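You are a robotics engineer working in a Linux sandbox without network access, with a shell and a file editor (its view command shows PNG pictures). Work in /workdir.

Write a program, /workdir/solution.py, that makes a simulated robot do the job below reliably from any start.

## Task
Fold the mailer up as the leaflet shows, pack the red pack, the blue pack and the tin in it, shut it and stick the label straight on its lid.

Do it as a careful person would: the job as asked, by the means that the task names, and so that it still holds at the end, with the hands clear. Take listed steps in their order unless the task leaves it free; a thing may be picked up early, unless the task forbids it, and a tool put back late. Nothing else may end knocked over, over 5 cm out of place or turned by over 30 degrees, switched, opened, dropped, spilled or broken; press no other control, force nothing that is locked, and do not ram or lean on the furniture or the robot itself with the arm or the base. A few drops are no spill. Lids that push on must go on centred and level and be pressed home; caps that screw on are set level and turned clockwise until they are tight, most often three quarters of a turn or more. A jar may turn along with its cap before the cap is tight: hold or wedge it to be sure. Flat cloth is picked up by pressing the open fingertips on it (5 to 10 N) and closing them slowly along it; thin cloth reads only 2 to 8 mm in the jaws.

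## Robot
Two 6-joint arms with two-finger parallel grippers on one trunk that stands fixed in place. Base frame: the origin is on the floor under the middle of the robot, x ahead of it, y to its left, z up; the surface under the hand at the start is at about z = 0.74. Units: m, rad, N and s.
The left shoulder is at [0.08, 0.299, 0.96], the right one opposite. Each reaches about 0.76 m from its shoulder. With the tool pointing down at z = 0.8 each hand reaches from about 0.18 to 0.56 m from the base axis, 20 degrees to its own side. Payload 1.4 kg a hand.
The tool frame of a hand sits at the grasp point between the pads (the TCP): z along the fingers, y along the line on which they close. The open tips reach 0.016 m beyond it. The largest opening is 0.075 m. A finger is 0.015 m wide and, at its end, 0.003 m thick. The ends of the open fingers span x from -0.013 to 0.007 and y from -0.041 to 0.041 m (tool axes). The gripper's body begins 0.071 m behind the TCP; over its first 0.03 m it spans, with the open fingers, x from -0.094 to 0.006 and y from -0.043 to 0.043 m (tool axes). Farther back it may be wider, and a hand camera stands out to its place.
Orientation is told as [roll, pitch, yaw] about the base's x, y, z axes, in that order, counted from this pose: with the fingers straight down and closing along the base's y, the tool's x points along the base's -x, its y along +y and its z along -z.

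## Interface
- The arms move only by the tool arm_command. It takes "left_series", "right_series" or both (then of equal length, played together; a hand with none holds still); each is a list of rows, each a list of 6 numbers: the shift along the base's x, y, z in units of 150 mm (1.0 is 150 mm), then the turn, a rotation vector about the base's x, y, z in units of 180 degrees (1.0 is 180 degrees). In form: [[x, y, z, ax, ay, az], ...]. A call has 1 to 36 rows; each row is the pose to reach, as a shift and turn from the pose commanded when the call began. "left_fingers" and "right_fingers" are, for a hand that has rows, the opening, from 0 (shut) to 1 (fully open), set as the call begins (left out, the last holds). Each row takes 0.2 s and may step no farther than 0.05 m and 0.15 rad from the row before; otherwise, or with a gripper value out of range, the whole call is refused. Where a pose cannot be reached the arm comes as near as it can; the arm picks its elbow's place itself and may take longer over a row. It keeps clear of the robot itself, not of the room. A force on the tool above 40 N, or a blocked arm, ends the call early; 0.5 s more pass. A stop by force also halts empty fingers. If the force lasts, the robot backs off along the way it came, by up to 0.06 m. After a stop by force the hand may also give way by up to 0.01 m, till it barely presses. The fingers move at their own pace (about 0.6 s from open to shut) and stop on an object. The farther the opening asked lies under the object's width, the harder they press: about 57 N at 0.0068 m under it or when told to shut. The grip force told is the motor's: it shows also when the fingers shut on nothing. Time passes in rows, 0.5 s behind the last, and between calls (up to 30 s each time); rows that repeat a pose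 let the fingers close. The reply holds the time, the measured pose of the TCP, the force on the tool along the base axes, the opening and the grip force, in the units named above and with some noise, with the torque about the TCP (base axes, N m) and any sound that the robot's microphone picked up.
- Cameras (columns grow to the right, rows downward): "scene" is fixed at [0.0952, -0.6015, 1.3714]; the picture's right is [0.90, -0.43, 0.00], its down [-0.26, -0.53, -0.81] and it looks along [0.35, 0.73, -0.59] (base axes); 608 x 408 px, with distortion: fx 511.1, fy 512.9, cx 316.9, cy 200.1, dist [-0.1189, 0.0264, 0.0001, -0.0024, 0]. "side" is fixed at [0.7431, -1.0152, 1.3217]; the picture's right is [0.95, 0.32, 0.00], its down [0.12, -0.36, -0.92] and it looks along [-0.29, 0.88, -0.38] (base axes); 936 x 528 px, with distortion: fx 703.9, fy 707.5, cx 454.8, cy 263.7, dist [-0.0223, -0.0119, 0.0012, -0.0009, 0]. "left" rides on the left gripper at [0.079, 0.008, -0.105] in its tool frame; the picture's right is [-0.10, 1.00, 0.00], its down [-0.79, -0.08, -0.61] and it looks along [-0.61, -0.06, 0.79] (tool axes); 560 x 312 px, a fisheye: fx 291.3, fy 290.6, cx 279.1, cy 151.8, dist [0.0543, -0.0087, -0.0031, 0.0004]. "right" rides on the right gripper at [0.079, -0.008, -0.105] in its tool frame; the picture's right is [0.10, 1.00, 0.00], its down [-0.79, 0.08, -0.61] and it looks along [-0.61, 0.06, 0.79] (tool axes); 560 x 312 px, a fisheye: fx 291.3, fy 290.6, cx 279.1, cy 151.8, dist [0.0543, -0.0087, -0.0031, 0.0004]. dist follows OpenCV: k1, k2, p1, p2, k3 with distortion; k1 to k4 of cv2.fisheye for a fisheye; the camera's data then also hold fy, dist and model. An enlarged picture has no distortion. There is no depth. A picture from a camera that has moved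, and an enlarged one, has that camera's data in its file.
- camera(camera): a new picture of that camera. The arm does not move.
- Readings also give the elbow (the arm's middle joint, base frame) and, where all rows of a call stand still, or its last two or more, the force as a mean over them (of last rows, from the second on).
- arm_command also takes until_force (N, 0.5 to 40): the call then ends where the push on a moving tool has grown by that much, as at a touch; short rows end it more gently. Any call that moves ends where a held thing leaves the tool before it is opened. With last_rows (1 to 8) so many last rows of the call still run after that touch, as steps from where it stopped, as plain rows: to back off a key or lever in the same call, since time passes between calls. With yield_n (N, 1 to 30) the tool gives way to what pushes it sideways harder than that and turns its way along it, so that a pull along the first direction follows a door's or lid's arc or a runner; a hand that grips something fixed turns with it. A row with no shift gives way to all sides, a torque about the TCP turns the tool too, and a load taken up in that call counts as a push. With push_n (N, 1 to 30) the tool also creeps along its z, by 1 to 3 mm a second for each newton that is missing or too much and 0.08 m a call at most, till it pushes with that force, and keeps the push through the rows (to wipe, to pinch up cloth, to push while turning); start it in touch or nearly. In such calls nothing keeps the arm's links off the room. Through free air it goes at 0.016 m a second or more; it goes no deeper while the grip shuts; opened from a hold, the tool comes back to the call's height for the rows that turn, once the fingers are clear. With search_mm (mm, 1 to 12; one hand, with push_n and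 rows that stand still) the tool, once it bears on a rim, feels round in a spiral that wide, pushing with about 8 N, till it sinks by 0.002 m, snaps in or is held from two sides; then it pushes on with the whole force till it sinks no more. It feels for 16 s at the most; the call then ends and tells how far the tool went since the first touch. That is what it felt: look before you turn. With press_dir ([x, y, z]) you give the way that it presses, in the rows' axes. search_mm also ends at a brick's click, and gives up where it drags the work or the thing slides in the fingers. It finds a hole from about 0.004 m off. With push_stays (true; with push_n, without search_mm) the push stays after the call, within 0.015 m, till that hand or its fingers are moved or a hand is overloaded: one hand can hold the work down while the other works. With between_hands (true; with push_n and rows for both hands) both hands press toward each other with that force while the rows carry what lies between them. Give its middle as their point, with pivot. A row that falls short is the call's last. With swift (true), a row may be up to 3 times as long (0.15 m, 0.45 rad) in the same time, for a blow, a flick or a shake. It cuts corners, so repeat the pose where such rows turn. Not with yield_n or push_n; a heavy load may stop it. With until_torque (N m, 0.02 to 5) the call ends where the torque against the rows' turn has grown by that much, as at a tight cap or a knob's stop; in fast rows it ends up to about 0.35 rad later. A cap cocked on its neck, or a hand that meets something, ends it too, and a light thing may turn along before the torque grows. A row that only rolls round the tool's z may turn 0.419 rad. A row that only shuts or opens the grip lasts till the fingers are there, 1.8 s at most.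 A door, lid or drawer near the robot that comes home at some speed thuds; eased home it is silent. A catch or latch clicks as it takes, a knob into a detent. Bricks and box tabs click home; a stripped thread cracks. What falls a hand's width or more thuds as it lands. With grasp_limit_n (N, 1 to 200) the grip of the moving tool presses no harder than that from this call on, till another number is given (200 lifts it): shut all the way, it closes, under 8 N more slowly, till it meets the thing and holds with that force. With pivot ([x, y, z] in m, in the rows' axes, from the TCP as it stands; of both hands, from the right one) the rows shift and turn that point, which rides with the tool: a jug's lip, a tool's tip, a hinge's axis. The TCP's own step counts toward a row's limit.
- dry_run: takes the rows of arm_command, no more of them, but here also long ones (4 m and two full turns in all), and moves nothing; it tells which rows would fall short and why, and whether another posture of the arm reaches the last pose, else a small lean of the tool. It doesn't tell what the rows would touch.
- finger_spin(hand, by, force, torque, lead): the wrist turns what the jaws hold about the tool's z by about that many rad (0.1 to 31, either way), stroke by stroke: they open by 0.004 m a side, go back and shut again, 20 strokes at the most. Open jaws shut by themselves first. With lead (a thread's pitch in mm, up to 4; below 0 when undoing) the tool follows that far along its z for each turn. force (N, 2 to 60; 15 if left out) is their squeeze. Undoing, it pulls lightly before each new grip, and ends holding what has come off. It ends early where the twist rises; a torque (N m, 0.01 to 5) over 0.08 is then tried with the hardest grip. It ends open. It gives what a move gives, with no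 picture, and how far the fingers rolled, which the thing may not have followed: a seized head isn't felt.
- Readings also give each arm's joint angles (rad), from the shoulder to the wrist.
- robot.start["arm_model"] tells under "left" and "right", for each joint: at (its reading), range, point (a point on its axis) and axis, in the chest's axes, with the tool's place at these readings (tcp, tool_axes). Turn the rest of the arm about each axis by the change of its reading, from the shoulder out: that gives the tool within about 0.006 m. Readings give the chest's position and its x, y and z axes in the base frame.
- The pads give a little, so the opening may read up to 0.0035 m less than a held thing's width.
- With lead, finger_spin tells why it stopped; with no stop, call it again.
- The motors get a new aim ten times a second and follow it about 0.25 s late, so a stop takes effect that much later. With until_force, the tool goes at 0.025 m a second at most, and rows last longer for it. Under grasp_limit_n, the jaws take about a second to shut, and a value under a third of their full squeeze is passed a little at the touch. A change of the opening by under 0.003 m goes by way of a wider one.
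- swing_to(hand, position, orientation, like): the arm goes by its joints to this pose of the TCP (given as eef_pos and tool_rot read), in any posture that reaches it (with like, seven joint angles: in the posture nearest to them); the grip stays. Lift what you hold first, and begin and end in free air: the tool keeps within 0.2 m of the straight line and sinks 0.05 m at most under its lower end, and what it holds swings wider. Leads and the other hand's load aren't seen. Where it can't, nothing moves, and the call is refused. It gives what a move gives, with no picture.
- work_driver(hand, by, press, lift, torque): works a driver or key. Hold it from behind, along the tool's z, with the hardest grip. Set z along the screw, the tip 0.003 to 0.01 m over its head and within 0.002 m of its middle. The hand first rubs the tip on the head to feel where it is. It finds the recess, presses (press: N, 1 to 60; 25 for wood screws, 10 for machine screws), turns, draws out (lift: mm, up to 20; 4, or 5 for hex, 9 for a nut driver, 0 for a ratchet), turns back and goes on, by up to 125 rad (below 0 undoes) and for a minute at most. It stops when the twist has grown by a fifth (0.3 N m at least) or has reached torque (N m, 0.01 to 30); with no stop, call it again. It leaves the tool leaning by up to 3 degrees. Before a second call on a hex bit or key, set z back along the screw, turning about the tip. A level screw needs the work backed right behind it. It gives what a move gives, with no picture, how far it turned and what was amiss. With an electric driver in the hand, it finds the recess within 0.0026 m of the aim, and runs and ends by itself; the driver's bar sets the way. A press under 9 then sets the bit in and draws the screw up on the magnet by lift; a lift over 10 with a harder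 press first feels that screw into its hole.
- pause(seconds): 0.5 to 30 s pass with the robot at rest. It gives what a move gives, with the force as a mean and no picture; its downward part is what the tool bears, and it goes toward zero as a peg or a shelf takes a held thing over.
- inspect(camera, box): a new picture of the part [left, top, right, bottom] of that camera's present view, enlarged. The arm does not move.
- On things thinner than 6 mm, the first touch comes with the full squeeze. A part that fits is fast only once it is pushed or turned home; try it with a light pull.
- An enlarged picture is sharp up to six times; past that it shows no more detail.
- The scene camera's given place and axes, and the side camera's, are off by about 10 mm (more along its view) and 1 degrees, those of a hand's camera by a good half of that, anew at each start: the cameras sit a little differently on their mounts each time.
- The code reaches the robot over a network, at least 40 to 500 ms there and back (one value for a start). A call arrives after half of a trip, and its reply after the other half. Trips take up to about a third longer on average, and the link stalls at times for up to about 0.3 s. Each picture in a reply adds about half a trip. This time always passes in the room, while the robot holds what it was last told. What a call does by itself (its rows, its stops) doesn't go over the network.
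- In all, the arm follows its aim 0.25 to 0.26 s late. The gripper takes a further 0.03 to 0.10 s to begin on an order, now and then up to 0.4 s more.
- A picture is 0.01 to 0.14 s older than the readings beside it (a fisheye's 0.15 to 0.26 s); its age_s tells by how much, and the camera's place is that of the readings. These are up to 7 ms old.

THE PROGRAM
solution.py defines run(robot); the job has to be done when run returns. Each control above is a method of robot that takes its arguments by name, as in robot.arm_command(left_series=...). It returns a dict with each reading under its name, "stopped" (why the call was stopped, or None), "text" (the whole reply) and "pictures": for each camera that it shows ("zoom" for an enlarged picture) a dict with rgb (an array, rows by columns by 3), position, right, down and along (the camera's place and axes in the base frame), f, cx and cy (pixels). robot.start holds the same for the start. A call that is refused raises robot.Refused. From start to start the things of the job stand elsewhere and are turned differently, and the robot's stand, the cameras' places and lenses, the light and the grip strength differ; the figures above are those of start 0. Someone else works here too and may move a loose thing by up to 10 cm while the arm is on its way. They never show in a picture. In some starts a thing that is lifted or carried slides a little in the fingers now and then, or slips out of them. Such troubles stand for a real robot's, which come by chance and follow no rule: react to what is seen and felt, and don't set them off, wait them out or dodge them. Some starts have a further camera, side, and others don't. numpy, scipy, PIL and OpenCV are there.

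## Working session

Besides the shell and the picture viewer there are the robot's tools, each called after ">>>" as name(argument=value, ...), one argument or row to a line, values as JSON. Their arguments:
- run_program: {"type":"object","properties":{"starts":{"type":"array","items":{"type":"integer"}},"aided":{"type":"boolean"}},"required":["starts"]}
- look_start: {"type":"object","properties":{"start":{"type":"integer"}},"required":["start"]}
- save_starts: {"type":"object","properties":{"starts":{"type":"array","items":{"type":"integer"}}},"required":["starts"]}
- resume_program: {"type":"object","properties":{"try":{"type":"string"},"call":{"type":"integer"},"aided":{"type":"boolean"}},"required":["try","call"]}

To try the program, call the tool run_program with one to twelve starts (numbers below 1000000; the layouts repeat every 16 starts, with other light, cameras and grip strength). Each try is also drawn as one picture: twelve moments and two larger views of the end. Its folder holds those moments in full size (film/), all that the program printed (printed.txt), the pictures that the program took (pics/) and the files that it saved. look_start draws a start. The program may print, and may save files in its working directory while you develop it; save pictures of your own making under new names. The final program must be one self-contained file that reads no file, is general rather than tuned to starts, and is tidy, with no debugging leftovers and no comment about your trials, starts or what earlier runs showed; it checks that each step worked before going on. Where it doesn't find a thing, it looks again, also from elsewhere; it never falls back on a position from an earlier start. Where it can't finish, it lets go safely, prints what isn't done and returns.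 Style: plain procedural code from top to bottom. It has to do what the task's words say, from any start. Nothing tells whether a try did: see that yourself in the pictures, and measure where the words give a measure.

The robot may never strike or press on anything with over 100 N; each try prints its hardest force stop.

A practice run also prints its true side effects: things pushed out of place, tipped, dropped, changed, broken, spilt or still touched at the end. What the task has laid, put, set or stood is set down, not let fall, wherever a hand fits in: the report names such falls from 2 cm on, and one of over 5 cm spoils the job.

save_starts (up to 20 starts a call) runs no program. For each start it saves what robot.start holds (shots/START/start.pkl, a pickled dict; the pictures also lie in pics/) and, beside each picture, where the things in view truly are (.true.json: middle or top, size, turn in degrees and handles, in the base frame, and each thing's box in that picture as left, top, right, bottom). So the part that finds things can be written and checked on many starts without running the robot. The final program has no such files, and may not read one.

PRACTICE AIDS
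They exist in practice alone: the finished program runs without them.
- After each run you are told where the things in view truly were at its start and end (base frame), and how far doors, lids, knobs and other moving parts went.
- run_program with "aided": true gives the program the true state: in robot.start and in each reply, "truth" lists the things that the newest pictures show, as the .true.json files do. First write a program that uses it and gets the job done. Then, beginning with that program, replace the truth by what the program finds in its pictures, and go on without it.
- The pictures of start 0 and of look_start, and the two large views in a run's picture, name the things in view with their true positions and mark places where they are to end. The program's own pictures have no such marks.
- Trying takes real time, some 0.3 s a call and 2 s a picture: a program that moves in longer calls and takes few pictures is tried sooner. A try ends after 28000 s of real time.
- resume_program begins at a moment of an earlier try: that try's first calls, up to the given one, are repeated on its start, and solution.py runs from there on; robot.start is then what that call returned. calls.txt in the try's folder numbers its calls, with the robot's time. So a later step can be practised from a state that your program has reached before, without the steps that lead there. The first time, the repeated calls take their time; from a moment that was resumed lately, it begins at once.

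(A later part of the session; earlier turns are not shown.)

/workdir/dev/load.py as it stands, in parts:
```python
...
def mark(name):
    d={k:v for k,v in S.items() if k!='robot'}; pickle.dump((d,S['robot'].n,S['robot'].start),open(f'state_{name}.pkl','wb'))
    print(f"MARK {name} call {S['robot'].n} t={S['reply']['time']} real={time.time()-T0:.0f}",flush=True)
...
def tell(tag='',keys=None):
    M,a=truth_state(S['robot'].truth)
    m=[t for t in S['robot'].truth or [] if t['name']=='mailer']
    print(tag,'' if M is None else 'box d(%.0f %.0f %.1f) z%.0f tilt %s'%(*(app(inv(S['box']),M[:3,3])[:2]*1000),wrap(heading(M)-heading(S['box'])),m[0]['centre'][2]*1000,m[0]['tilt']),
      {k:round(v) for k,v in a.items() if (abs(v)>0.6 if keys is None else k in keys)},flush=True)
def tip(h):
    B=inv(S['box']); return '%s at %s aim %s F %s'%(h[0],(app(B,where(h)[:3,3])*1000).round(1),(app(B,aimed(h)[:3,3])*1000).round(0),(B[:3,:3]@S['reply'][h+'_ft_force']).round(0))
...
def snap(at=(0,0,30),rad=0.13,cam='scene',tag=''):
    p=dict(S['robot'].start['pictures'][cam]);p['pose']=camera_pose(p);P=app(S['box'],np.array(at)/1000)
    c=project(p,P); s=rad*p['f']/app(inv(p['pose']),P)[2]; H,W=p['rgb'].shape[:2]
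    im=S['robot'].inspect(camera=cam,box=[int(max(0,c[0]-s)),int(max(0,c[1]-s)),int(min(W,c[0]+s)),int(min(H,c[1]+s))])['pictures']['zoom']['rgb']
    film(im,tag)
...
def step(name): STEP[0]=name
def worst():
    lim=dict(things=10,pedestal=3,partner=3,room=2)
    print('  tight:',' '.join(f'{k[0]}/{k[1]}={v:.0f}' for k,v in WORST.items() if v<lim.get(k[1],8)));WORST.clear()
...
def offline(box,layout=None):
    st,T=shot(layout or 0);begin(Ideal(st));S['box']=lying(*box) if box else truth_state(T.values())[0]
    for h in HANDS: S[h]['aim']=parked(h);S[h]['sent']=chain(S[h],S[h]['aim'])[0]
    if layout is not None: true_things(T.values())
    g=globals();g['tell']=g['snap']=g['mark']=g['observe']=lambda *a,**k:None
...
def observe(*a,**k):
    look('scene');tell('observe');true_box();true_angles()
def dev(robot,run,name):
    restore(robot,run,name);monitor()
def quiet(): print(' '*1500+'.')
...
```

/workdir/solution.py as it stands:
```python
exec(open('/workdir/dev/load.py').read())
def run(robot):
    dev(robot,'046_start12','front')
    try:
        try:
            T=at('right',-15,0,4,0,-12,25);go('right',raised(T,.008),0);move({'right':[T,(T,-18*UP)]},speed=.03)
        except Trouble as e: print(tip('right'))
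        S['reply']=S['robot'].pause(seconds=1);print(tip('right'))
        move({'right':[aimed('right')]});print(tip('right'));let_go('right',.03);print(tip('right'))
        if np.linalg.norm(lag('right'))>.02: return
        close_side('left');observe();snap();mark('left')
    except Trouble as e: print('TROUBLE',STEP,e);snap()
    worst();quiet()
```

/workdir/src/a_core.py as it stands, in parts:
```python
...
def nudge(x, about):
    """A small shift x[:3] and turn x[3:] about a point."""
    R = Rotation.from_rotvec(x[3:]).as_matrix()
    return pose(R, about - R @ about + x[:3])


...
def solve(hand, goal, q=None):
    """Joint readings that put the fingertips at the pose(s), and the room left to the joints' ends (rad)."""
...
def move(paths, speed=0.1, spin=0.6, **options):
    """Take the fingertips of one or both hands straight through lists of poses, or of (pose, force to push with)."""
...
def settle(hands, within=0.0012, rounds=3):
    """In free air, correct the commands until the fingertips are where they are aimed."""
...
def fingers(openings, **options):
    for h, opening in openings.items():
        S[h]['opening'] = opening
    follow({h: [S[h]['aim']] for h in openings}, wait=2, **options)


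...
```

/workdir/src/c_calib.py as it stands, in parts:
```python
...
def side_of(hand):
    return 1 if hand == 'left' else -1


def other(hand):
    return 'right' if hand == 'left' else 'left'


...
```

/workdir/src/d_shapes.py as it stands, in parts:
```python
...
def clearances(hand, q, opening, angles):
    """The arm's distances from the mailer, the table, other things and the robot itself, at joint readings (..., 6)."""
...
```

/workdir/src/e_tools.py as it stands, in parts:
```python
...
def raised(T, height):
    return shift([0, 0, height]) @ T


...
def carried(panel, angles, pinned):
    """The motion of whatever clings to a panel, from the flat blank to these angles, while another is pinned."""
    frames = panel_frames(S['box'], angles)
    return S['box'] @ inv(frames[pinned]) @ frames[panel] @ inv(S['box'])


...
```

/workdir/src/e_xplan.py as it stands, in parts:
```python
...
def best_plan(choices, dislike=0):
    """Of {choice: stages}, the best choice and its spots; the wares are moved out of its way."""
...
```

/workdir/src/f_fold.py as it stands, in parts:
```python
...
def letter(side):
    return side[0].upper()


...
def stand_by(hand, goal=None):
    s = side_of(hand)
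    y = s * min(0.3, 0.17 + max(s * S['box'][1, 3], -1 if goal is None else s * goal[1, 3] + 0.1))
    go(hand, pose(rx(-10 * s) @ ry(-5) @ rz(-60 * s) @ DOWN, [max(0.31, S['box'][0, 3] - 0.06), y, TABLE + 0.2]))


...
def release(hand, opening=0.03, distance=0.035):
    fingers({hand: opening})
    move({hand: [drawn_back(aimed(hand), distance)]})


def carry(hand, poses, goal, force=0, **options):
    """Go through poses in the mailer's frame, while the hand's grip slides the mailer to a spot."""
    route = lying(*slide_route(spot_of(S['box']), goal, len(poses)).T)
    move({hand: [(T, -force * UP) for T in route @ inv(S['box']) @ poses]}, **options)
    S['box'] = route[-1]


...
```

```bash
cd /workdir; cat src/e_wares.py src/e_xplan.py src/f_fold.py src/g_sides.py
```

```text
# ---------------------------------------------------------------- picking and placing

def grasps(name, along, leans):
    """Fingertip poses on a thing, in the thing's frame."""
    half = S['things'][name][1]
    return [pose(rz(yaw), [0, 0, 0]) @ tipped(pose(DOWN, [along, 0, 0.007 - half[2]]), lean)
            for lean in leans for yaw in ((0, -45, 45, -90) if name == 'tin' else (0, 180))]


def pick(name, along=0.0, leans=(25, 35, 42)):
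    """Pick a thing up with the left hand, and return the grasp."""
    for _ in range(6):
        place, half = S['things'][name]
        T = roomiest('left', ([place @ G] for G in grasps(name, along, leans)), 0.075)[0]
        go('left', drawn_back(T, 0.05), 0.075)
        locate(name)
        change = between(place, S['things'][name][0])
        if np.linalg.norm(change[:3]) > 0.02 or abs(change[5]) > 0.4:
            continue
        grasp = inv(place) @ T
        T = S['things'][name][0] @ grasp
        move({'left': [raised(T, 0.025), T]}, speed=0.07)
        settle(['left'], 0.002, 1)
        fingers({'left': 0}, grasp_limit_n=30)
        move({'left': [raised(T, 0.04)]})
        if holds(name):
            S['left']['load'] = np.c_[app(shift(TIP) @ inv(grasp), [[x, 0, 0.01] for x in (-0.022, 0.022)]), [0.025] * 2]
            del S['things'][name]
            return grasp
        fingers({'left': 0.075}, grasp_limit_n=200)
    raise Trouble(f'the {name} could not be picked up')


def holds(name):
    return abs(S['reply']['left_width'] - (0.05 if name == 'tin' else 0.043)) < 0.006


def put_aside(name, place):
    step('aside');print('   aside',name,place[:2,3])  #DEV
    half, grasp = S['things'][name][1], pick(name)
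    T = roomiest('left', ([place @ pose(rz(yaw), [0, 0, 0]) @ grasp] for yaw in (0, 180)))[0]
    go('left', raised(T, 0.035))
    move({'left': [(T, -UP)]}, speed=0.06)
    fingers({'left': 0.065}, grasp_limit_n=200)
    S['left']['load'], S['things'][name] = np.zeros((0, 4)), (place, half)
    move({'left': [raised(T, 0.035)]})
# ---------------------------------------------------------------- choosing where the mailer stands
# A stage is (the creases' angles, {hand: poses on the way to a place}, {hand: poses at that place}).
# All poses are given for the place where the mailer is now.

def outline_at(spots, angles):
    """The mailer's outline as balls, for spots (..., 3) of x, y and heading."""
    frames = np.array(list(panel_frames(np.eye(4), angles).values()))[RIM_PANEL[RIM_FREE][::4]]
    rim = np.einsum('nij,nj->ni', frames[:, :3, :3], RIM[RIM_FREE][::4]) + frames[:, :3, 3]
    places = lying(*np.moveaxis(spots, -1, 0))
    return rim @ np.swapaxes(places[..., :3, :3], -1, -2) + places[..., None, :3, 3], np.zeros(len(rim))


def slide_route(a, b, count):
    """Spots between two others, so that the blank turns about its own middle."""
    def middle(spots):
        return 0.065 * np.stack([np.cos(np.radians(spots[..., 2])), np.sin(np.radians(spots[..., 2])), 0 * spots[..., 2]], -1)
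    route = np.linspace(a + middle(a), b + middle(b), count + 1, axis=-2)[..., 1:, :]
    return route - middle(route)


def stage_room(stage, spots, origin):
    """For each spot, the room that a stage has there and on the way from the origin, and the balls that it sweeps."""
    angles, ride, work = stage
    room, swept = [spots[:, 0] - S['edge'] - 0.03], [outline_at(slide_route(origin, spots, 5), angles)]
    for hand, steps, route in ([(h, steps, slide_route(origin, spots, len(steps))) for h, steps in ride.items()]
                               + [(h, steps, spots[:, None]) for h, steps in work.items()]):
        q, spare = solve(hand, lying(*np.moveaxis(route, -1, 0)) @ inv(S['box']) @ [with_force(step)[0] for step in steps])
        middles, radii = arm_balls(hand, q, 0.03)
        swept.append((middles[..., 2 * len(FINGER):-10, :], radii[2 * len(FINGER):-10]))
        room += [0.1 * spare.min(1) + 0.004, block_gap(swept[-1], PEDESTAL).min(1) - 0.02]
    for block in [S['things'][name] for name in S['things'] if name not in WARES]:
        cramped = np.maximum(0, 0.02 - block_gap(outline_at(origin, angles), block)) * (np.ndim(origin) == 1)
        room.append((block_gap(swept[0], block) + np.linspace(cramped, 0, 5, axis=-1)).min(1) + 0.006)
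        room += [block_gap(balls, block).min(1) - 0.004 for balls in swept[1:]]
    return np.min(room, 0), swept


def spot_grid(origin):
    headings = np.linspace(min(-30, origin[2]), max(30, origin[2]), 11)
    return np.array([origin] + [(x, y, a) for x in np.arange(max(0.27, S['edge'] + 0.05), 0.48, 0.025)
                                for y in np.arange(-0.1, 0.23, 0.025) for a in headings])


def plan_places(stages, dislike=0):
    """A score, a spot for each stage (for the first, the present one) and all balls that are swept."""
    origin, least, toll, places, sweeps = spot_of(S['box']), 0.02, 0, [], []
    for stage in stages:
        spots = spot_grid(origin) if places else origin[None]
        room, swept = stage_room(stage, spots, origin)
        cost = 0.025 * np.linalg.norm((spots - origin) * [1, 1, 0.003], axis=1) + (dislike if places else 0)
        for name in set(WARES) & set(S['things']):
            cost += 0.003 * (np.min([block_gap(balls, S['things'][name]).min(1) for balls in swept], 0) < 0.012)
        best = np.argmax(np.minimum(room, 0.02) + 20 * np.minimum(room - 0.008, 0) - cost)
        origin, least, toll = spots[best], min(least, room[best]), toll + cost[best]
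        places.append(origin)
        sweeps += [(middles[best], radii) for middles, radii in swept]
        if least < -0.008:
            return -np.inf, None, None
    return least - toll, places, sweeps


def best_plan(choices, dislike=0):
    """Of {choice: stages}, the best choice and its spots; the wares are moved out of its way."""
    plans = {choice: plan_places(stages, dislike) for choice, stages in choices.items()}
    choice = max(plans, key=lambda choice: plans[choice][0])
    if plans[choice][1] is None:
        raise Trouble('there is no room to work on the mailer')
    print('   plan', STEP[0], choice, round(plans[choice][0] * 1000), *plans[choice][1])  #DEV
    make_way(plans[choice][2])
    return choice, plans[choice][1]


def make_way(sweeps):
    """Move the wares that lie where the mailer or the arms will pass toward the far left corner."""
    sweeps = sweeps + [outline_at(spot_of(S['box']), S['angles'])]
    for name in sorted(set(WARES) & set(S['things']), key=lambda name: -S['things'][name][0][0, 3]):
        half = S['things'][name][1]
        if min(block_gap(balls, S['things'][name]).min() for balls in sweeps[:-1]) > 0.008:
            continue

        def merit(place):
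            hand = app(place, [[-0.02, 0, 0], [0.02, 0, 0]]), 0.045
            gaps = [block_gap(hand, block) - 0.02 * (n == 'wall') for n, block in S['things'].items() if n != name]
            gaps.append(0.54 - np.hypot(*(place[:2, 3] - S['left']['point'][0, :2])))
            return min(0.015, *gaps, *(block_gap(balls, (place, half)).min() for balls in sweeps)) + place[:2, 3] @ [0.01, 0.02]
        put_aside(name, max((shift([x, y, TABLE + half[2]]) for x in np.arange(S['edge'] + 0.07, 0.66, 0.02)
                             for y in np.arange(0.14, 0.46, 0.02)), key=merit))
# ---------------------------------------------------------------- the front and back walls

def letter(side):
    return side[0].upper()


def floor_spots(side, *spots):
    return [at(side, u, v, 1.5)[:3, 3] for u, v in spots]


def stand_by(hand, goal=None):
    s = side_of(hand)
    y = s * min(0.3, 0.17 + max(s * S['box'][1, 3], -1 if goal is None else s * goal[1, 3] + 0.1))
    go(hand, pose(rx(-10 * s) @ ry(-5) @ rz(-60 * s) @ DOWN, [max(0.31, S['box'][0, 3] - 0.06), y, TABLE + 0.2]))


def ear_prys(side, wall):
    ear, u = f'{wall} ear {letter(side)}', 78 if wall == 'back' else -78
    return [pry_path(at(side, u, 143.8, -1.5, yaw, back, 7), ear, way(side, 0, -1, 0), 8, [{ear: a} for a in (4, 20, 38)])
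            for yaw, back in ((0, -10), (0, -22), (0, 3), (180, 10), (180, 22), (180, -3))]


def lift_ear(hand, side, wall, work):
    """Pin the floor, and bend an ear up far enough for a finger to get under it."""
    step(wall + ' pry')  #DEV
    ear, path = f'{wall} ear {letter(side)}', roomiest(hand, ear_prys(side, wall))
    hold(other(hand), floor_spots(side, (-20, -75), (20, -75), (-20, -30)), path + work, way(side, 0, 4, 0))
    if not lifted(side, wall):
        pry(hand, path)
        S['angles'][ear] = 16
    brace(other(hand), 0, 0)


def ear_grip(side, wall, wall_angle, ear_angle=45, slant=77, camera=1):
    ear, end = f'{wall} ear {letter(side)}', 1 if wall == 'back' else -1
    return gripping(side, ear, {wall: wall_angle, ear: ear_angle}, (end * 85, 119), 90 - end * (90 - slant), camera)


def wall_grip(side, wall, angle):
    ear, end = f'{wall} ear {letter(side)}', 1 if wall == 'back' else -1
    angles = {wall: angle, ear: np.interp(angle, [110, 150, 168], [0, -14, -26])}
    return raised(gripping(side, ear, angles, (end * 89, 123), 90 - end * 27, end), np.interp(angle, [100, 130], [0.012, 0]))


def scoop(hand, side, T):
    """Slip the lower finger under a slightly raised flap, and pinch it."""
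    go(hand, shift(way(side, 0, 0.04, 0.002)) @ T, 0.028)
    settle([hand])
    move({hand: [T]}, speed=0.04)
    fingers({hand: 0})


def release(hand, opening=0.03, distance=0.035):
    fingers({hand: opening})
    move({hand: [drawn_back(aimed(hand), distance)]})


def carry(hand, poses, goal, force=0, **options):
    """Go through poses in the mailer's frame, while the hand's grip slides the mailer to a spot."""
    route = lying(*slide_route(spot_of(S['box']), goal, len(poses)).T)
    move({hand: [(T, -force * UP) for T in route @ inv(S['box']) @ poses]}, **options)
    S['box'] = route[-1]


def lifted(side, wall):
    return S['angles'].get(f'{wall} ear {letter(side)}', 0) > 10


def first_work(hand, wall):
    return {hand: [ear_grip(hand, wall, 0)] + ([] if lifted(hand, wall) else ear_prys(hand, wall)[0][::3])}


def bring_round(next_wall):
    """Slide the blank about by its ears until it lies where a hand has room to begin on a wall."""
    for _ in range(5):
        spots, choices = spot_grid(spot_of(S['box'])), {}
        room = np.max([stage_room((S['angles'], {}, first_work(h, next_wall)), spots, spots)[0] for h in HANDS], 0)
        if room[0] > 0.002:
            return
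        step('round')  #DEV
        for hand, side, wall in product(HANDS, HANDS, [w for w in ('back', 'front') if S['angles'].get(w, 0) < 10]):
            prying = [] if lifted(side, wall) else roomiest(hand, ear_prys(side, wall))[::3]
            for style in product((60, 90, 120), (1, -1)):
                grip = ear_grip(side, wall, 0, 45, *style)
                choices[hand, side, wall, style] = [(S['angles'], {}, {hand: [grip] + prying}),
                                                    (S['angles'], {hand: [grip] * 2}, {})]
        dislike = 0.03 * (room < 0.018) + 0.0006 * np.maximum(0, np.abs(spots[:, 2]) - 20)
        (hand, side, wall, style), places = best_plan(choices, dislike)
        grip = ear_grip(side, wall, 0, 45, *style)
        lift_ear(hand, side, wall, [grip])
        scoop(hand, side, grip)
        let_go(other(hand))
        stand_by(other(hand), lying(*places[1]))
        carry(hand, [grip] * 8, places[1])
        release(hand)
        stand_by(hand)
        observe()


def wall_stages(hand, wall, next_work):
    second, angles = other(hand), [{**S['angles'], wall: a} for a in (0, 35, 120, 88)]
    rides = [[raised(ear_grip(hand, wall, a), z) for a, z in ((25, 0), (45, 0), (62, 0.012))],
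             [wall_grip(second, wall, a) for a in (82, 101, 120)], [wall_grip(second, wall, a) for a in (110, 99, 88)]]
    taking, leaving = wall_grip(second, wall, 62), drawn_back(rides[2][-1], 0.035)
    return [(angles[0], {}, first_work(hand, wall)),
            (angles[1], {hand: rides[0]}, {hand: [drawn_back(rides[0][-1], 0.035)], second: [taking, drawn_back(taking, 0.035)]}),
            (angles[2], {second: rides[1]}, {second: [wall_grip(second, wall, a) for a in (140, 168)], hand: [wall_press(hand, wall, 170)]}),
            (angles[3], {second: rides[2]}, {**next_work, second: [leaving, *next_work.get(second, [])]})]


def wall_press(hand, wall, angle):
    return against(hand, wall, {wall: angle}, (106 if wall == 'back' else -98, 45), (-45, -18, 15))[0]


def raise_wall(wall, next_work):
    """A wall is too short a lever for its stiff crease, so it is turned by its ears, first one and then the other.

    It is then pressed flat on the floor, from where it springs back to upright."""
    bring_round(wall)
    step(wall + ' plan')  #DEV
    hand, places = best_plan({h: wall_stages(h, wall, next_work()) for h in HANDS})
    ear, second = f'{wall} ear {letter(hand)}', other(hand)
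    lift_ear(hand, hand, wall, [ear_grip(hand, wall, 0)])
    step(wall + ' first')  #DEV
    scoop(hand, hand, ear_grip(hand, wall, 0))
    let_go(second, 0.05)
    stand_by(second)
    carry(hand, wall_stages(hand, wall, {})[1][1][hand], places[1], 1.5)
    tell('  turned ' + tip(hand), [wall])  #DEV
    S['angles'].update({wall: 62, ear: 45})
    step(wall + ' second')  #DEV
    T = wall_grip(second, wall, 62)
    go(second, drawn_back(T, 0.035), 0.045)
    move({second: [T]}, speed=0.05)
    fingers({second: 0})
    release(hand)
    stand_by(hand, lying(*places[2]))
    step(wall + ' over')  #DEV
    carry(second, wall_stages(hand, wall, {})[2][1][second], places[2], 2)
    move({second: [(wall_grip(second, wall, a), -3 * UP) for a in (135, 152)]})
    tell('  over ' + tip(second), [wall])  #DEV
    S['angles'].update({wall: 138, ear: 0})
    slip = shift(way(hand, -0.018 if wall == 'back' else 0.018, 0, 0))
    go(hand, raised(slip @ wall_press(hand, wall, 140), 0.03), 0)
    move({hand: [(slip @ wall_press(hand, wall, 140), -2 * UP), (slip @ wall_press(hand, wall, 170), -12 * UP)],
          second: [(aimed(second), -UP), (wall_grip(second, wall, 168), -UP)]}, speed=0.05, wait=18)
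    snap()  #DEV
    tell('  pressed ' + tip(hand) + tip(second))  #DEV
    move({hand: [slip @ wall_press(hand, wall, 140), raised(slip @ wall_press(hand, wall, 140), 0.03)],
          second: [(wall_grip(second, wall, 152), -3 * UP)]})
    stand_by(hand, lying(*places[3]))
    move({second: [wall_grip(second, wall, a) for a in (135, 120)]})
    S['angles'][wall] = 89
    step(wall + ' carry')  #DEV
    carry(second, wall_stages(hand, wall, {})[3][1][second], places[3])
    release(second)
    stand_by(second)
# ---------------------------------------------------------------- the ears and the side walls

EAR_LEANS = {
    'front': {-22: (45, -14, 8), 30: (45, -14, 8), 60: (45, -14, 8), 90: (55, -8, 8), 120: (60, -6, 16), 140: (60, -6, 24),
              160: (60, 0, 36)},
    'back': {-22: (0, 2, 32), 30: (0, 2, 40), 60: (0, -14, 40), 90: (0, -38, 38), 120: (-30, -38, 20), 140: (-60, -38, 24),
             160: (-75, -38, 24)}}


def ear_path(hand, wall):
    ear, u = f'{wall} ear {letter(hand)}', 76 if wall == 'back' else -76
    return [against(hand, ear, {'front': 89, 'back': 89, ear: a}, (u, 131), lean, np.interp(a, [-22, 30, 160], [0, 2.3, 4.5]))
            for a, lean in EAR_LEANS[wall].items()]


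def side_pry(hand):
    outer = 'outer ' + letter(hand)
    return pry_path(at(hand, -10, 215.2, -1.5, 0, -22, 7), outer, way(hand, 0, -1, 0), 6, [{outer: a} for a in (2, 16, 32)])


def wedge_path(hand):
    """The shut fingers get under the side wall and push it upright."""
    return [(at(hand, -10, v, w, 0, -22, out), way(hand, 0, *force))
            for v, w, out, force in ((224, 7, 15, (0, 0)), (201, 5, 32, (-0.5, 0)), (192, 32, 35, (-0.5, 1.4)), (173, 60, 40, (-1, 1.2)),
                                     (148, 82, 42, (-1.3, 0.8)), (120, 93, 42, (-2, 0.5)))]


def roll_path(hand):
    """The open hand rolls over the wall's top: the inner finger takes the inner wall down, the outer one backs it."""
    return [(at(hand, -10, v, w, 0, -22, out) @ shift([0, 0.023 * side_of(hand), 0]), way(hand, 0, *force))
            for v, w, out, force in ((92, 92, 40, (-3, 0)), (73, 84, 35, (-3.5, -2.5)), (61, 67, 24, (-2, -4)), (60, 44, 10, (0, -3)))]


def side_work(*hands):
    return {h: ear_path(h, 'front')[::6] + ear_path(h, 'back')[1::2] + side_pry(h)[::3] + wedge_path(h)[1:3] + roll_path(h)[3:]
            for h in hands}


def fold_ear(hand, wall):
    step(wall + ' ear')  #DEV
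    path = ear_path(hand, wall)
    go(hand, shift(way(hand, 0, 0.03, 0.005)) @ path[0][0], 0)
    move({hand: path}, speed=0.08, spin=0.8, wait=12)
    tell('  ear ' + tip(hand))  #DEV
    snap()  #DEV
    move({hand: [path[-2][0], path[-3][0], shift(way(hand, 0, 0.02, 0.01)) @ path[-4][0]]}, spin=0.9)
    S['angles'][f'{wall} ear {letter(hand)}'] = 84


def roll_side(hand):
    step('side pry')  #DEV
    outer, top, inner = (f'{name} {letter(hand)}' for name in ('outer', 'top', 'inner'))
    brace(other(hand), 0, -3)
    pry(hand, side_pry(hand))
    S['angles'][outer] = 15
    step('side wedge')  #DEV
    path = wedge_path(hand)
    go(hand, path[0][0])
    tell('  before wedge ' + tip(hand))  #DEV
    move({hand: path})
    S[hand]['opening'] = 0.046
    step('side roll')  #DEV
    for p in roll_path(hand):
        move({hand: [p]}, speed=0.06)
        tell('  roll ' + tip(hand), [outer, top, inner])  #DEV
    snap()  #DEV
    S[hand]['opening'] = 0.034
    move({hand: [(at(hand, -10, 84, 22, 0, -22), -3 * UP)]}, speed=0.05)
    tell('  down ' + tip(hand), [outer, top, inner])  #DEV
    S[hand]['opening'] = 0
    move({hand: [(at(hand, -10, 92.4, 20, 0, -22), -2 * UP)]}, wait=4)
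    tell('  pinched %.1f' % (S['reply'][hand + '_width'] * 1000), [outer, top, inner])  #DEV
    S['angles'].update({outer: 90, top: 90, inner: 90})
    release(hand, 0.03, 0.06)
    tell('  released')  #DEV


def close_side(hand):
    step('side hold')  #DEV
    best_plan({hand: [(S['angles'], {}, side_work(hand))]})
    work = ear_path(hand, 'front')[4:] + ear_path(hand, 'back')[4:] + roll_path(hand)[2:]
    hold(other(hand), floor_spots(hand, (0, -5), (0, -22)), work, force=20)
    fold_ear(hand, 'front')
    fold_ear(hand, 'back')
    mark('ears' + letter(hand))  #DEV
    roll_side(hand)
    stand_by(hand)
    let_go(other(hand))
    stand_by(other(hand))
```

```bash
cd /workdir; cat dev/load.py; cat log; cat all16; cat tmp/dry.py; cat tmp/f2.py
```

```text
import glob,pickle,time,json,os,sys
for _f in sorted(glob.glob('/workdir/src/[a-z]_*.py')): exec(compile(open(_f).read(),_f,'exec'))
np.set_printoptions(precision=2,suppress=True,linewidth=170)
def save(f,a): cv2.imwrite(f,np.ascontiguousarray(a[...,::-1]) if a.ndim==3 else a)
def tile(ims,n):
    h=max(i.shape[0] for i in ims);w=max(i.shape[1] for i in ims)
    W=np.zeros((h*((len(ims)+n-1)//n),w*n,3),np.uint8)
    for k,i in enumerate(ims): W[k//n*h:k//n*h+i.shape[0],k%n*w:k%n*w+i.shape[1]]=i if i.ndim==3 else i[...,None]
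    return W
NAMES={'front':'front wall','back':'back wall','lid':'lid','tuck':'tuck flap'}
for _n,_s in(('L','left'),('R','right')):
    for _k,_l in(('front ear','front ear'),('back ear','back ear'),('outer','outer wall'),('top','wall top'),('inner','inner wall'),('wing','lid wing')): NAMES[_k+' '+_n]=_s+' '+_l
def truth_state(tr):
    T={t['name']:t for t in tr or []}; m=T.get('mailer')
    ang={k:T['mailer '+v]['now'] for k,v in NAMES.items() if 'mailer '+v in T}
    if m is None: return None,ang
    a=m['yaw']+90
    if 'outer L' in ang and 'outer R' in ang:
        d=np.subtract(T['mailer left outer wall']['pivot'],T['mailer right outer wall']['pivot']); a+=np.clip(wrap(np.degrees(np.arctan2(-d[0],d[1]))-a),-.4,.4)
    return lying(m['centre'][0],m['centre'][1],a),ang
def shot(i):
    T={}
    for f in glob.glob(f'/workdir/shots/{i}/pics/*.true.json'): T.update({t['name']:t for t in json.load(open(f))['things']})
    return pickle.load(open(f'/workdir/shots/{i}/start.pkl','rb')),T
def draw(p,box,ang,C=None,col=(0,255,0),img=None):
    im=p['rgb'].copy() if img is None else img; F=panel_frames(box,ang)
    for i,n in enumerate(PANELS):
        uv=project(p,app(F[n],RIM[RIM_PANEL==i]),C); uv=np.int32(uv[in_view(p,uv,0)]+.5); im[uv[:,1],uv[:,0]]=col
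    return im
class Counter:
    def __init__(s,robot,n=0,start=None): s.r=robot;s.n=n;s.start=start or robot.start;s.Refused=robot.Refused;s.truth=robot.start.get('truth')
    def __getattr__(s,k):
        def f(**kw):
            s.n+=1; r=getattr(s.r,k)(**kw); s.truth=r.get('truth') or s.truth
            ex={a:b for a,b in r.items() if not a.startswith(('left_','right_','chest','left joints','right joints')) and a not in('text','time','truth','pictures','taken') and b}
            if ex and k!='inspect': print('   [call %d]'%s.n,ex)
            return r
        return f
LOG=[];T0=time.time()
def mark(name):
    d={k:v for k,v in S.items() if k!='robot'}; pickle.dump((d,S['robot'].n,S['robot'].start),open(f'state_{name}.pkl','wb'))
    print(f"MARK {name} call {S['robot'].n} t={S['reply']['time']} real={time.time()-T0:.0f}",flush=True)
class Fake:
    start={};Refused=Exception
def restore(robot,run,name):
    d,n,start=pickle.load(open(glob.glob(f'/workdir/runs/{run}*/state_{name}.pkl')[0],'rb')); S.clear();S.update(d); S['robot']=Counter(robot or Fake,n,start)
    for h in HANDS: S[h].setdefault('push',np.zeros(3));S[h].setdefault('load',np.zeros((0,4)))
    S.setdefault('things',{});S.setdefault('sounds',[])
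def tell(tag='',keys=None):
    M,a=truth_state(S['robot'].truth)
    m=[t for t in S['robot'].truth or [] if t['name']=='mailer']
    print(tag,'' if M is None else 'box d(%.0f %.0f %.1f) z%.0f tilt %s'%(*(app(inv(S['box']),M[:3,3])[:2]*1000),wrap(heading(M)-heading(S['box'])),m[0]['centre'][2]*1000,m[0]['tilt']),
      {k:round(v) for k,v in a.items() if (abs(v)>0.6 if keys is None else k in keys)},flush=True)
def tip(h):
    B=inv(S['box']); return '%s at %s aim %s F %s'%(h[0],(app(B,where(h)[:3,3])*1000).round(1),(app(B,aimed(h)[:3,3])*1000).round(0),(B[:3,:3]@S['reply'][h+'_ft_force']).round(0))
FILM=[]
def snap(at=(0,0,30),rad=0.13,cam='scene',tag=''):
    p=dict(S['robot'].start['pictures'][cam]);p['pose']=camera_pose(p);P=app(S['box'],np.array(at)/1000)
    c=project(p,P); s=rad*p['f']/app(inv(p['pose']),P)[2]; H,W=p['rgb'].shape[:2]
    im=S['robot'].inspect(camera=cam,box=[int(max(0,c[0]-s)),int(max(0,c[1]-s)),int(min(W,c[0]+s)),int(min(H,c[1]+s))])['pictures']['zoom']['rgb']
    film(im,tag)
def film(im,tag=''):
    im=cv2.resize(im,(600,int(600*im.shape[0]/im.shape[1])),interpolation=cv2.INTER_AREA); cv2.putText(im,f'{len(FILM)} {tag}',(4,18),0,0.6,(255,0,0),2); FILM.append(im)
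    k=(len(FILM)-1)//12; save(f'/workdir/tmp/film{k}.jpg',tile(FILM[12*k:],3))
def true_box():
    """dev: follow the box by truth, keeping the calibration's gauge"""
    M,a=truth_state(S['robot'].truth)
    if M is None: print('no truth');return
    if 'gauge' not in S: S['gauge']=S['box']@inv(M)
    S['box']=S['gauge']@M
import threading
def watchdog(seconds):
    def bark(): print('WATCHDOG',flush=True); os._exit(3)
    t=threading.Timer(seconds,bark); t.daemon=True; t.start()
watchdog(globals().get('LIMIT',600))
def true_things(tr):
    for t in tr or []:
        if t['name'] in('red pack','blue pack','tin'): S['things'][t['name']]=(pose(rz(t['yaw']),t['centre']),np.array(t['size'])/2)
        if t['name']=='label' and 'feeder' not in S['things']: S['things']['feeder']=(pose(rz(wrap(t['yaw']+90,180)),t['centre'])@shift([.03,0,-.0375]),np.array([.072,.06,.039]))
def true_angles():
    S['angles'].update(truth_state(S['robot'].truth)[1])

WORST={};STEP=['']
def monitor():
    """dev: record the least clearances of all tracks"""
    plain=send
    def f(tracks,*a,**k):
        for h,t in tracks.items():
            t=np.array(t);c=clearances(h,t,S[h]['opening'],S['angles']);r=S[h]['range']
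            c['room']=np.minimum(t-r[:,0],r[:,1]-t).min(1)*.0573
            bl=arm_balls(h,t,S[h]['opening']);bl=(bl[0][:,:-10],bl[1][:-10]);del c['things'],c['mailer'],c['table'],c['body']
            c.update({n:block_gap(bl,b) for n,b in dict(S['things'],mast=MAST).items() if STEP[0] not in('aside','pack')})
            for n in c:
                key=(STEP[0]+" "+h[0],n);WORST[key]=min(WORST.get(key,99),c[n].min()*1000)
        return plain(tracks,*a,**k)
    globals()['send']=f
def step(name): STEP[0]=name
def worst():
    lim=dict(things=10,pedestal=3,partner=3,room=2)
    print('  tight:',' '.join(f'{k[0]}/{k[1]}={v:.0f}' for k,v in WORST.items() if v<lim.get(k[1],8)));WORST.clear()
class Ideal:
    Refused=Exception;truth=None;n=0
    def __init__(s,start): s.start=start;s.t=0
    def arm_command(s,**k):
        s.t+=.8+.2*len(k.get('left_series',k.get('right_series')));s.n+=1
        r=dict(s.start,stopped=None,time=round(s.t,1))
        for h in HANDS:
            T=chain(S[h],S[h]['aim'])[0];r[h+'_eef_pos']=T[:3,3];r[h+'_tool_rot']=Rotation.from_matrix(T[:3,:3]@DOWN).as_euler('xyz')
            r[h+'_joint angles']=np.insert(S[h]['aim'],2,0);r[h+'_ft_force']=-S[h]['push'];r[h+'_width']=S[h]['opening']
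        return r
    def pause(s,seconds): s.t+=seconds;return S['reply']
def offline(box,layout=None):
    st,T=shot(layout or 0);begin(Ideal(st));S['box']=lying(*box) if box else truth_state(T.values())[0]
    for h in HANDS: S[h]['aim']=parked(h);S[h]['sent']=chain(S[h],S[h]['aim'])[0]
    if layout is not None: true_things(T.values())
    g=globals();g['tell']=g['snap']=g['mark']=g['observe']=lambda *a,**k:None
BOXES=[(.35,.0,0),(.36,.12,-12),(.36,-.1,12),(.43,.1,10),(.43,-.08,-12),(.352,.043,16),(.38,0,-15)]
def observe(*a,**k):
    look('scene');tell('observe');true_box();true_angles()
def dev(robot,run,name):
    restore(robot,run,name);monitor()
def quiet(): print(' '*1500+'.')
def dev_shift(name,xy):
    P=S['things'][name][0];T=pose(rz(wrap(heading(P)+20,180)-20)@DOWN,[*P[:2,3],TABLE+.005]);G=pose(T[:3,:3],[*xy,TABLE+.005])
    go('left',raised(T,.04),.075);move({'left':[T]});fingers({'left':0});move({'left':[raised(T,.04),raised(G,.04),G]});fingers({'left':.07});move({'left':[raised(G,.05)]});P[:2,3]=xy
def locate(name):
    if isinstance(S['robot'],Ideal): return
    old=S['things'][name][0];look('left');true_things([t for t in S['robot'].truth if t['name']==name]);P,h=S['things'][name]
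    if P is not old: P=S['gauge']@P;S['things'][name]=(pose(rz(heading(old)+(0 if name=='tin' else wrap(heading(P)-heading(old),180))),P[:3,3]),h)
EDGE=[.19,.19,.19,.17,.30,.20,.17,.27,.29,.29,.22,.23,.23,.34,.23,.23]
FOOT=[.66,.62,.66,.615,.78,.68,.615,.75,.76,.76,.68,.70,.70,.82,.72,.69]
WALL=[.49,.49,.49,.48,.52,.49,.49,.52,.50,.50,.50,.50,.495,.50,.51,.51]
def true_room(i):
    true_things(shot(i)[1].values());S['things']['tin'][0][:3,:3]=np.eye(3);S['edge']=EDGE[i]
    S['things'].update(wall=(shift([.5,WALL[i]+.5,1]),np.array([1,.5,1])),leaflet=(shift([FOOT[i]+.2,.1,.8]),np.array([.2,.25,.15])))
#!/bin/bash
d=$(ls -d /workdir/runs/${2}* | tail -1); grep -v '^ *\.$' $d/printed.txt | tail -${1:-100} | sed "s/  */ /g; s/'//g; s/\[ /[/g; s/\. / /g; s/\.\]/]/g; s/front ear /fe/g; s/back ear /be/g; s/ tilt 0//; s/ z741//; s/: /:/g; s/,//g" | cut -c1-230; date +%H:%M
#!/bin/bash
f=$1;shift;a=();b=();k=0;for i in "$@"; do if ((k%2)); then b+=($i); else a+=($i); fi; k=$((k+1)); done
(timeout 560 python3 $f ${a[@]} > tmp/o1.txt 2>&1 &  timeout 560 python3 $f ${b[@]} > tmp/o2.txt 2>&1; wait); cat tmp/o1.txt tmp/o2.txt | sed "s/  */ /g; s/'//g; s/ 0\./ ./g; s/\[ /[/g"
exec(open('/workdir/solution.py').read())
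def dev(robot,a,b):
    restore(None,a,b);S['robot']=Ideal(S['robot'].start);monitor()
quiet=look=true_box=tell=snap=mark=observe=film=lambda *a,**k:None
holds=lambda n:True
run(None);print('sim time',round(S['robot'].t))
exec(open('/workdir/dev/load.py').read())
holds=lambda n:True
monitor()
for i in map(int,sys.argv[1:]):
    print('LAYOUT',i);offline(None,i);true_room(i);t=time.time()
    try: raise_wall('back',lambda:first_work('left','front'));raise_wall('front',dict)
    except Trouble as e: print('TROUBLE',STEP,e)
    worst();print('  sim',round(S['robot'].t),'cpu',round(time.time()-t))
```

```bash
cd /workdir; cp -r src bak/src_0200; python3 - <<'E'
import re
s=open('src/g_sides.py').read()
s=s.replace("np.interp(a, [-22, 30, 160], [0, 2.3, 4.5])","np.interp(a, [-22, 30, 90, 160], [0, 1.5, 0.8, 1.0])")
a=s.index('def side_pry');b=s.index('def wedge_path')
s=s[:a]+'''def front_grip(hand, angle=90):
    """Jaws astride the front wall from above."""
    return carried('front', {'front': angle - 90}, 'floor') @ at(hand, -56.5, 28, 27, -90, 0, 28)


'''+s[b:]
s=s.replace("((224, 7, 15, (0, 0)), (201, 5, 32, (-0.5, 0)),","((232, 9, 32, (0, 0)), (200, 8, 34, (0, 0)),")
s=s.replace(" + side_pry(h)[::3] + wedge_path(h)[1:3]"," + wedge_path(h)[:3:2]")
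a=s.index('def roll_side');b=s.index("    S[hand]['opening'] = 0.046")
s=s[:a]+'''def press_down(hand, force, sideways=0):
    move({hand: [(front_grip(hand), way(hand, 0, -sideways, -force))]})


def take_front(hand, place):
    """Take the mailer by its front wall and slide it to a place."""
    step('take')  #DEV
    T = front_grip(hand, S['angles']['front'])
    go(hand, raised(T, 0.045), 0.04)
    move({hand: [T]}, speed=0.07)
    settle([hand], 0.002, 1)
    fingers({hand: 0})
    S['angles']['front'] = 90
    carry(hand, [front_grip(hand)] * 4, place)
    tell('  carried ' + tip(hand))  #DEV


def roll_side(hand):
    step('side wedge')  #DEV
    outer, top, inner = (f'{name} {letter(hand)}' for name in ('outer', 'top', 'inner'))
    holder, path = other(hand), wedge_path(hand)
    go(hand, path[0][0])
    tilt = nudge(np.r_[0, 0, 0, S['box'][:3, 0] * side_of(hand) * 0.1], at(holder, 0, 96, 0)[:3, 3])
    move({holder: [front_grip(holder), tilt @ front_grip(holder)]})
    tell('  tilted ' + tip(holder))  #DEV
    snap(rad=0.2)  #DEV
    move({hand: path[1:2]}, speed=0.06)
    press_down(holder, 12, 2)
    tell('  before wedge ' + tip(hand))  #DEV
    move({hand: path[2:]})
    tell('  wedged ' + tip(hand))  #DEV
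    snap()  #DEV
'''+s[b:]
a=s.index('def close_side')
s=s[:a]+'''def close_side(hand):
    step('side hold')  #DEV
    holder, grip = other(hand), front_grip(other(hand))
    places = best_plan({hand: [(S['angles'], {}, {holder: [grip]}), (S['angles'], {holder: [grip] * 2}, side_work(hand))]})[1]
    take_front(holder, places[1])
    press_down(holder, 8)
    observe()
    fold_ear(hand, 'front')
    fold_ear(hand, 'back')
    mark('ears' + letter(hand))  #DEV
    roll_side(hand)
    stand_by(hand)
    press_down(holder, 0)
    release(holder, 0.03, 0.05)
    stand_by(holder)
'''
open('src/g_sides.py','w').write(s)
E
cat > solution.py <<'E'
exec(open('/workdir/dev/load.py').read())
def run(robot):
    dev(robot,'046_start12','front')
    try:
        close_side('left');observe();snap();mark('left')
    except Trouble as e: print('TROUBLE',STEP,e);snap()
    worst();quiet()
E
time python3 tmp/dry.py
```

```text
   plan side hold left 19 [ 0.36  0.12 -1.61] [0.38 0.07 0.  ]
  tight: front ear l/partner=-3 back ear l/partner=-18 side roll l/partner=2
sim time 67
real	0m5.982s
user	0m5.433s
sys	0m0.255s
```

```bash
cd /workdir; cat tmp/o2.py; cat > tmp/o3.py <<'E'
exec(open('/workdir/dev/load.py').read())
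offline((.38,.07,0));S['angles']={'front':89,'back':80,'front ear L':85}
for hv,hw,ho,hy in ((28,27,28,-90),(40,27,28,-90),(40,27,38,-90),(50,30,35,-90),(40,27,10,90)):
  T=at('right',-56.5,hv,hw,hy,0,ho);q,r=solve('right',T);S['right']['aim']=q;S['right']['opening']=.003
  print(hv,hw,ho,'room',r.round(2),{k:round(v*1000) for k,v in clearances('right',q,.003,dict(S['angles'],**{'outer R':90,'top R':90,'inner R':90})).items()})
  for w in('front','back'):
    P=[p[0] for p in ear_path('left',w)];q,r=solve('left',P);c=clearances('left',q,0,S['angles'])
    print('  ',w,r.round(2),{k:(v*1000).round() for k,v in c.items() if k in('body','partner','pedestal')})
E
python3 tmp/o3.py
```

```text
exec(open('/workdir/dev/load.py').read())
offline((.39,.04,0))
BX=[(.38,.1,12),(.42,.05,12),(.38,-.1,6),(.42,-.15,10)]
loc=np.concatenate([FINGER,FINGER*[1,-1,1,1],PALM]);dist=np.maximum(.016-loc[:,2],0)
def optimise(states,grid):
    G=np.array(list(product(*grid)));costs=[];infos=[]
    for panel,ang,spot in states:
        S['box']=lying(*BX[0]);S['angles']=ang;T=np.array([against('left',panel,{},spot,g)[0] for g in G]);L=inv(S['box'])@T
        c=(loc[:,:3]-TIP)@np.swapaxes(T[:,:3,:3],1,2)+T[:,None,:3,3];F=panel_frames(S['box'],ang)
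        g=np.min([panel_gaps((c,loc[:,3]),n,F[n])+(.006 if n==panel else 0) for n in PANELS]+[c[...,2]-loc[:,3]-TABLE-.025*(dist>.1)],0)
        m=(g/np.minimum(.016,.2*dist))[:,dist>.01].min(1)
        m=np.where(T[:,:3,2]@F[panel][:3,2]>-.12,m,-9)
        ok=np.nonzero(m>min(.3,m.max()-.3))[0];room=np.full(len(G),-1.);rs=[]
        for b in BX:
            S['box']=lying(*b);q,r=solve('left',S['box']@L[ok]);bl=arm_balls('left',q,0);F=panel_frames(S['box'],ang);n=(bl[0][:,56:-10],bl[1][56:-10])
            wr=np.min([panel_gaps((bl[0][:,-17:-10],bl[1][-17:-10]),k,F[k]).min(1) for k in PANELS],0)
            rs.append(np.min([.1*r+.004,block_gap(n,PEDESTAL)-.015,wr,block_gap(n,(S['box']@shift([0,.45,0]),np.array([.3,.2,.08]))),.49-(n[0][...,1]+n[1]).max(1)],0))
        room[ok]=np.min(rs,0)
        costs.append(20*np.maximum(1-m,0)**2+10*np.maximum(1-room/.025,0)**2+(G[:,2]/100)**2);infos.append(np.c_[m,room*1000])
    Rm=L[:,:3,:3].reshape(-1,9);D=np.arccos(np.clip((Rm@Rm.T-1)/2,-1,1))**2*3
    tot=costs[0];back=[]
    for c in costs[1:]: A=tot[:,None]+D;back.append(A.argmin(0));tot=A.min(0)+c
    k=[tot.argmin()]
    for b in back[::-1]: k.insert(0,b[k[0]])
    for i,j in enumerate(k): print(states[i][0],states[i][1][states[i][0]],G[j],infos[i][j])
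if __name__=='__main__':
    W=dict(front=88,back=89);g=(range(-90,76,15),range(-46,21,8),range(0,56,8))
    optimise([('front ear L',{**W,'front ear L':a},(-76,132)) for a in(-10,30,60,90,120,140,158)],g)
    optimise([('back ear L',{**W,'front ear L':82,'back ear L':a},(76,132)) for a in(-10,30,60,90,120,140,158)],g)
28 27 28 room 1.18 {'mailer': -1, 'body': -1, 'table': 26, 'things': 174, 'pedestal': 110, 'partner': 205}
   front [0.47 0.61 0.69 0.82 0.77 0.77 0.82] {'body': array([34., 30., 17.,  3., -1., -5., -7.]), 'pedestal': array([ 20.,  56.,  72., 104., 114., 108., 112.]), 'partner': array([66., 47., 30., -1., -1.,  7., 30.])}
   back [0.71 0.8  0.86 0.42 0.53 0.53 0.57] {'body': array([ 9.,  3., 14.,  9.,  3., 14., 15.]), 'pedestal': array([187., 153., 101.,  58.,  69.,  74.,  74.]), 'partner': array([144., 149., 118.,  79.,  21., -12., -15.])}
40 27 28 room 1.14 {'mailer': -1, 'body': -1, 'table': 26, 'things': 176, 'pedestal': 110, 'partner': 218}
   front [0.47 0.61 0.69 0.82 0.77 0.77 0.82] {'body': array([34., 30., 17.,  3., -1., -5., -7.]), 'pedestal': array([ 20.,  56.,  72., 104., 114., 108., 112.]), 'partner': array([75., 58., 41.,  9.,  8., 18., 41.])}
   back [0.71 0.8  0.86 0.42 0.53 0.53 0.57] {'body': array([ 9.,  3., 14.,  9.,  3., 14., 15.]), 'pedestal': array([187., 153., 101.,  58.,  69.,  74.,  74.]), 'partner': array([155., 159., 129.,  90.,  32.,  -2., -11.])}
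40 27 38 room 0.97 {'mailer': -1, 'body': -1, 'table': 26, 'things': 182, 'pedestal': 110, 'partner': 253}
   front [0.47 0.61 0.69 0.82 0.77 0.77 0.82] {'body': array([34., 30., 17.,  3., -1., -5., -7.]), 'pedestal': array([ 20.,  56.,  72., 104., 114., 108., 112.]), 'partner': array([92., 76., 58., 25., 22., 33., 56.])}
   back [0.71 0.8  0.86 0.42 0.53 0.53 0.57] {'body': array([ 9.,  3., 14.,  9.,  3., 14., 15.]), 'pedestal': array([187., 153., 101.,  58.,  69.,  74.,  74.]), 'partner': array([174., 174., 147., 110.,  50.,  13.,   2.])}
50 30 35 room 0.99 {'mailer': -1, 'body': -1, 'table': 29, 'things': 182, 'pedestal': 110, 'partner': 252}
   front [0.47 0.61 0.69 0.82 0.77 0.77 0.82] {'body': array([34., 30., 17.,  3., -1., -5., -7.]), 'pedestal': array([ 20.,  56.,  72., 104., 114., 108., 112.]), 'partner': array([95., 80., 61., 29., 26., 36., 60.])}
   back [0.71 0.8  0.86 0.42 0.53 0.53 0.57] {'body': array([ 9.,  3., 14.,  9.,  3., 14., 15.]), 'pedestal': array([187., 153., 101.,  58.,  69.,  74.,  74.]), 'partner': array([178., 180., 152., 114.,  54.,  17.,   6.])}
40 27 10 room -0.29 {'mailer': -1, 'body': -1, 'table': 28, 'things': 189, 'pedestal': 110, 'partner': 206}
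   front [0.47 0.61 0.69 0.82 0.77 0.77 0.82] {'body': array([34., 30., 17.,  3., -1., -5., -7.]), 'pedestal': array([ 20.,  56.,  72., 104., 114., 108., 112.]), 'partner': array([ 72.,  46.,  28., -13., -25., -15.,   5.])}
   back [0.71 0.8  0.86 0.42 0.53 0.53 0.57] {'body': array([ 9.,  3., 14.,  9.,  3., 14., 15.]), 'pedestal': array([187., 153., 101.,  58.,  69.,  74.,  74.]), 'partner': array([132., 146., 116.,  80.,  18.,  -4., -20.])}
```

```bash
cd /workdir; sed -i 's/at(hand, -56.5, 28, 27, -90, 0, 28)/at(hand, -56.5, 44, 27, -90, 0, 35)/' src/g_sides.py; python3 tmp/dry.py
```

```text
   plan side hold left 19 [ 0.36  0.12 -1.61] [0.38 0.07 0.  ]
  tight: back ear l/partner=1
sim time 68
```

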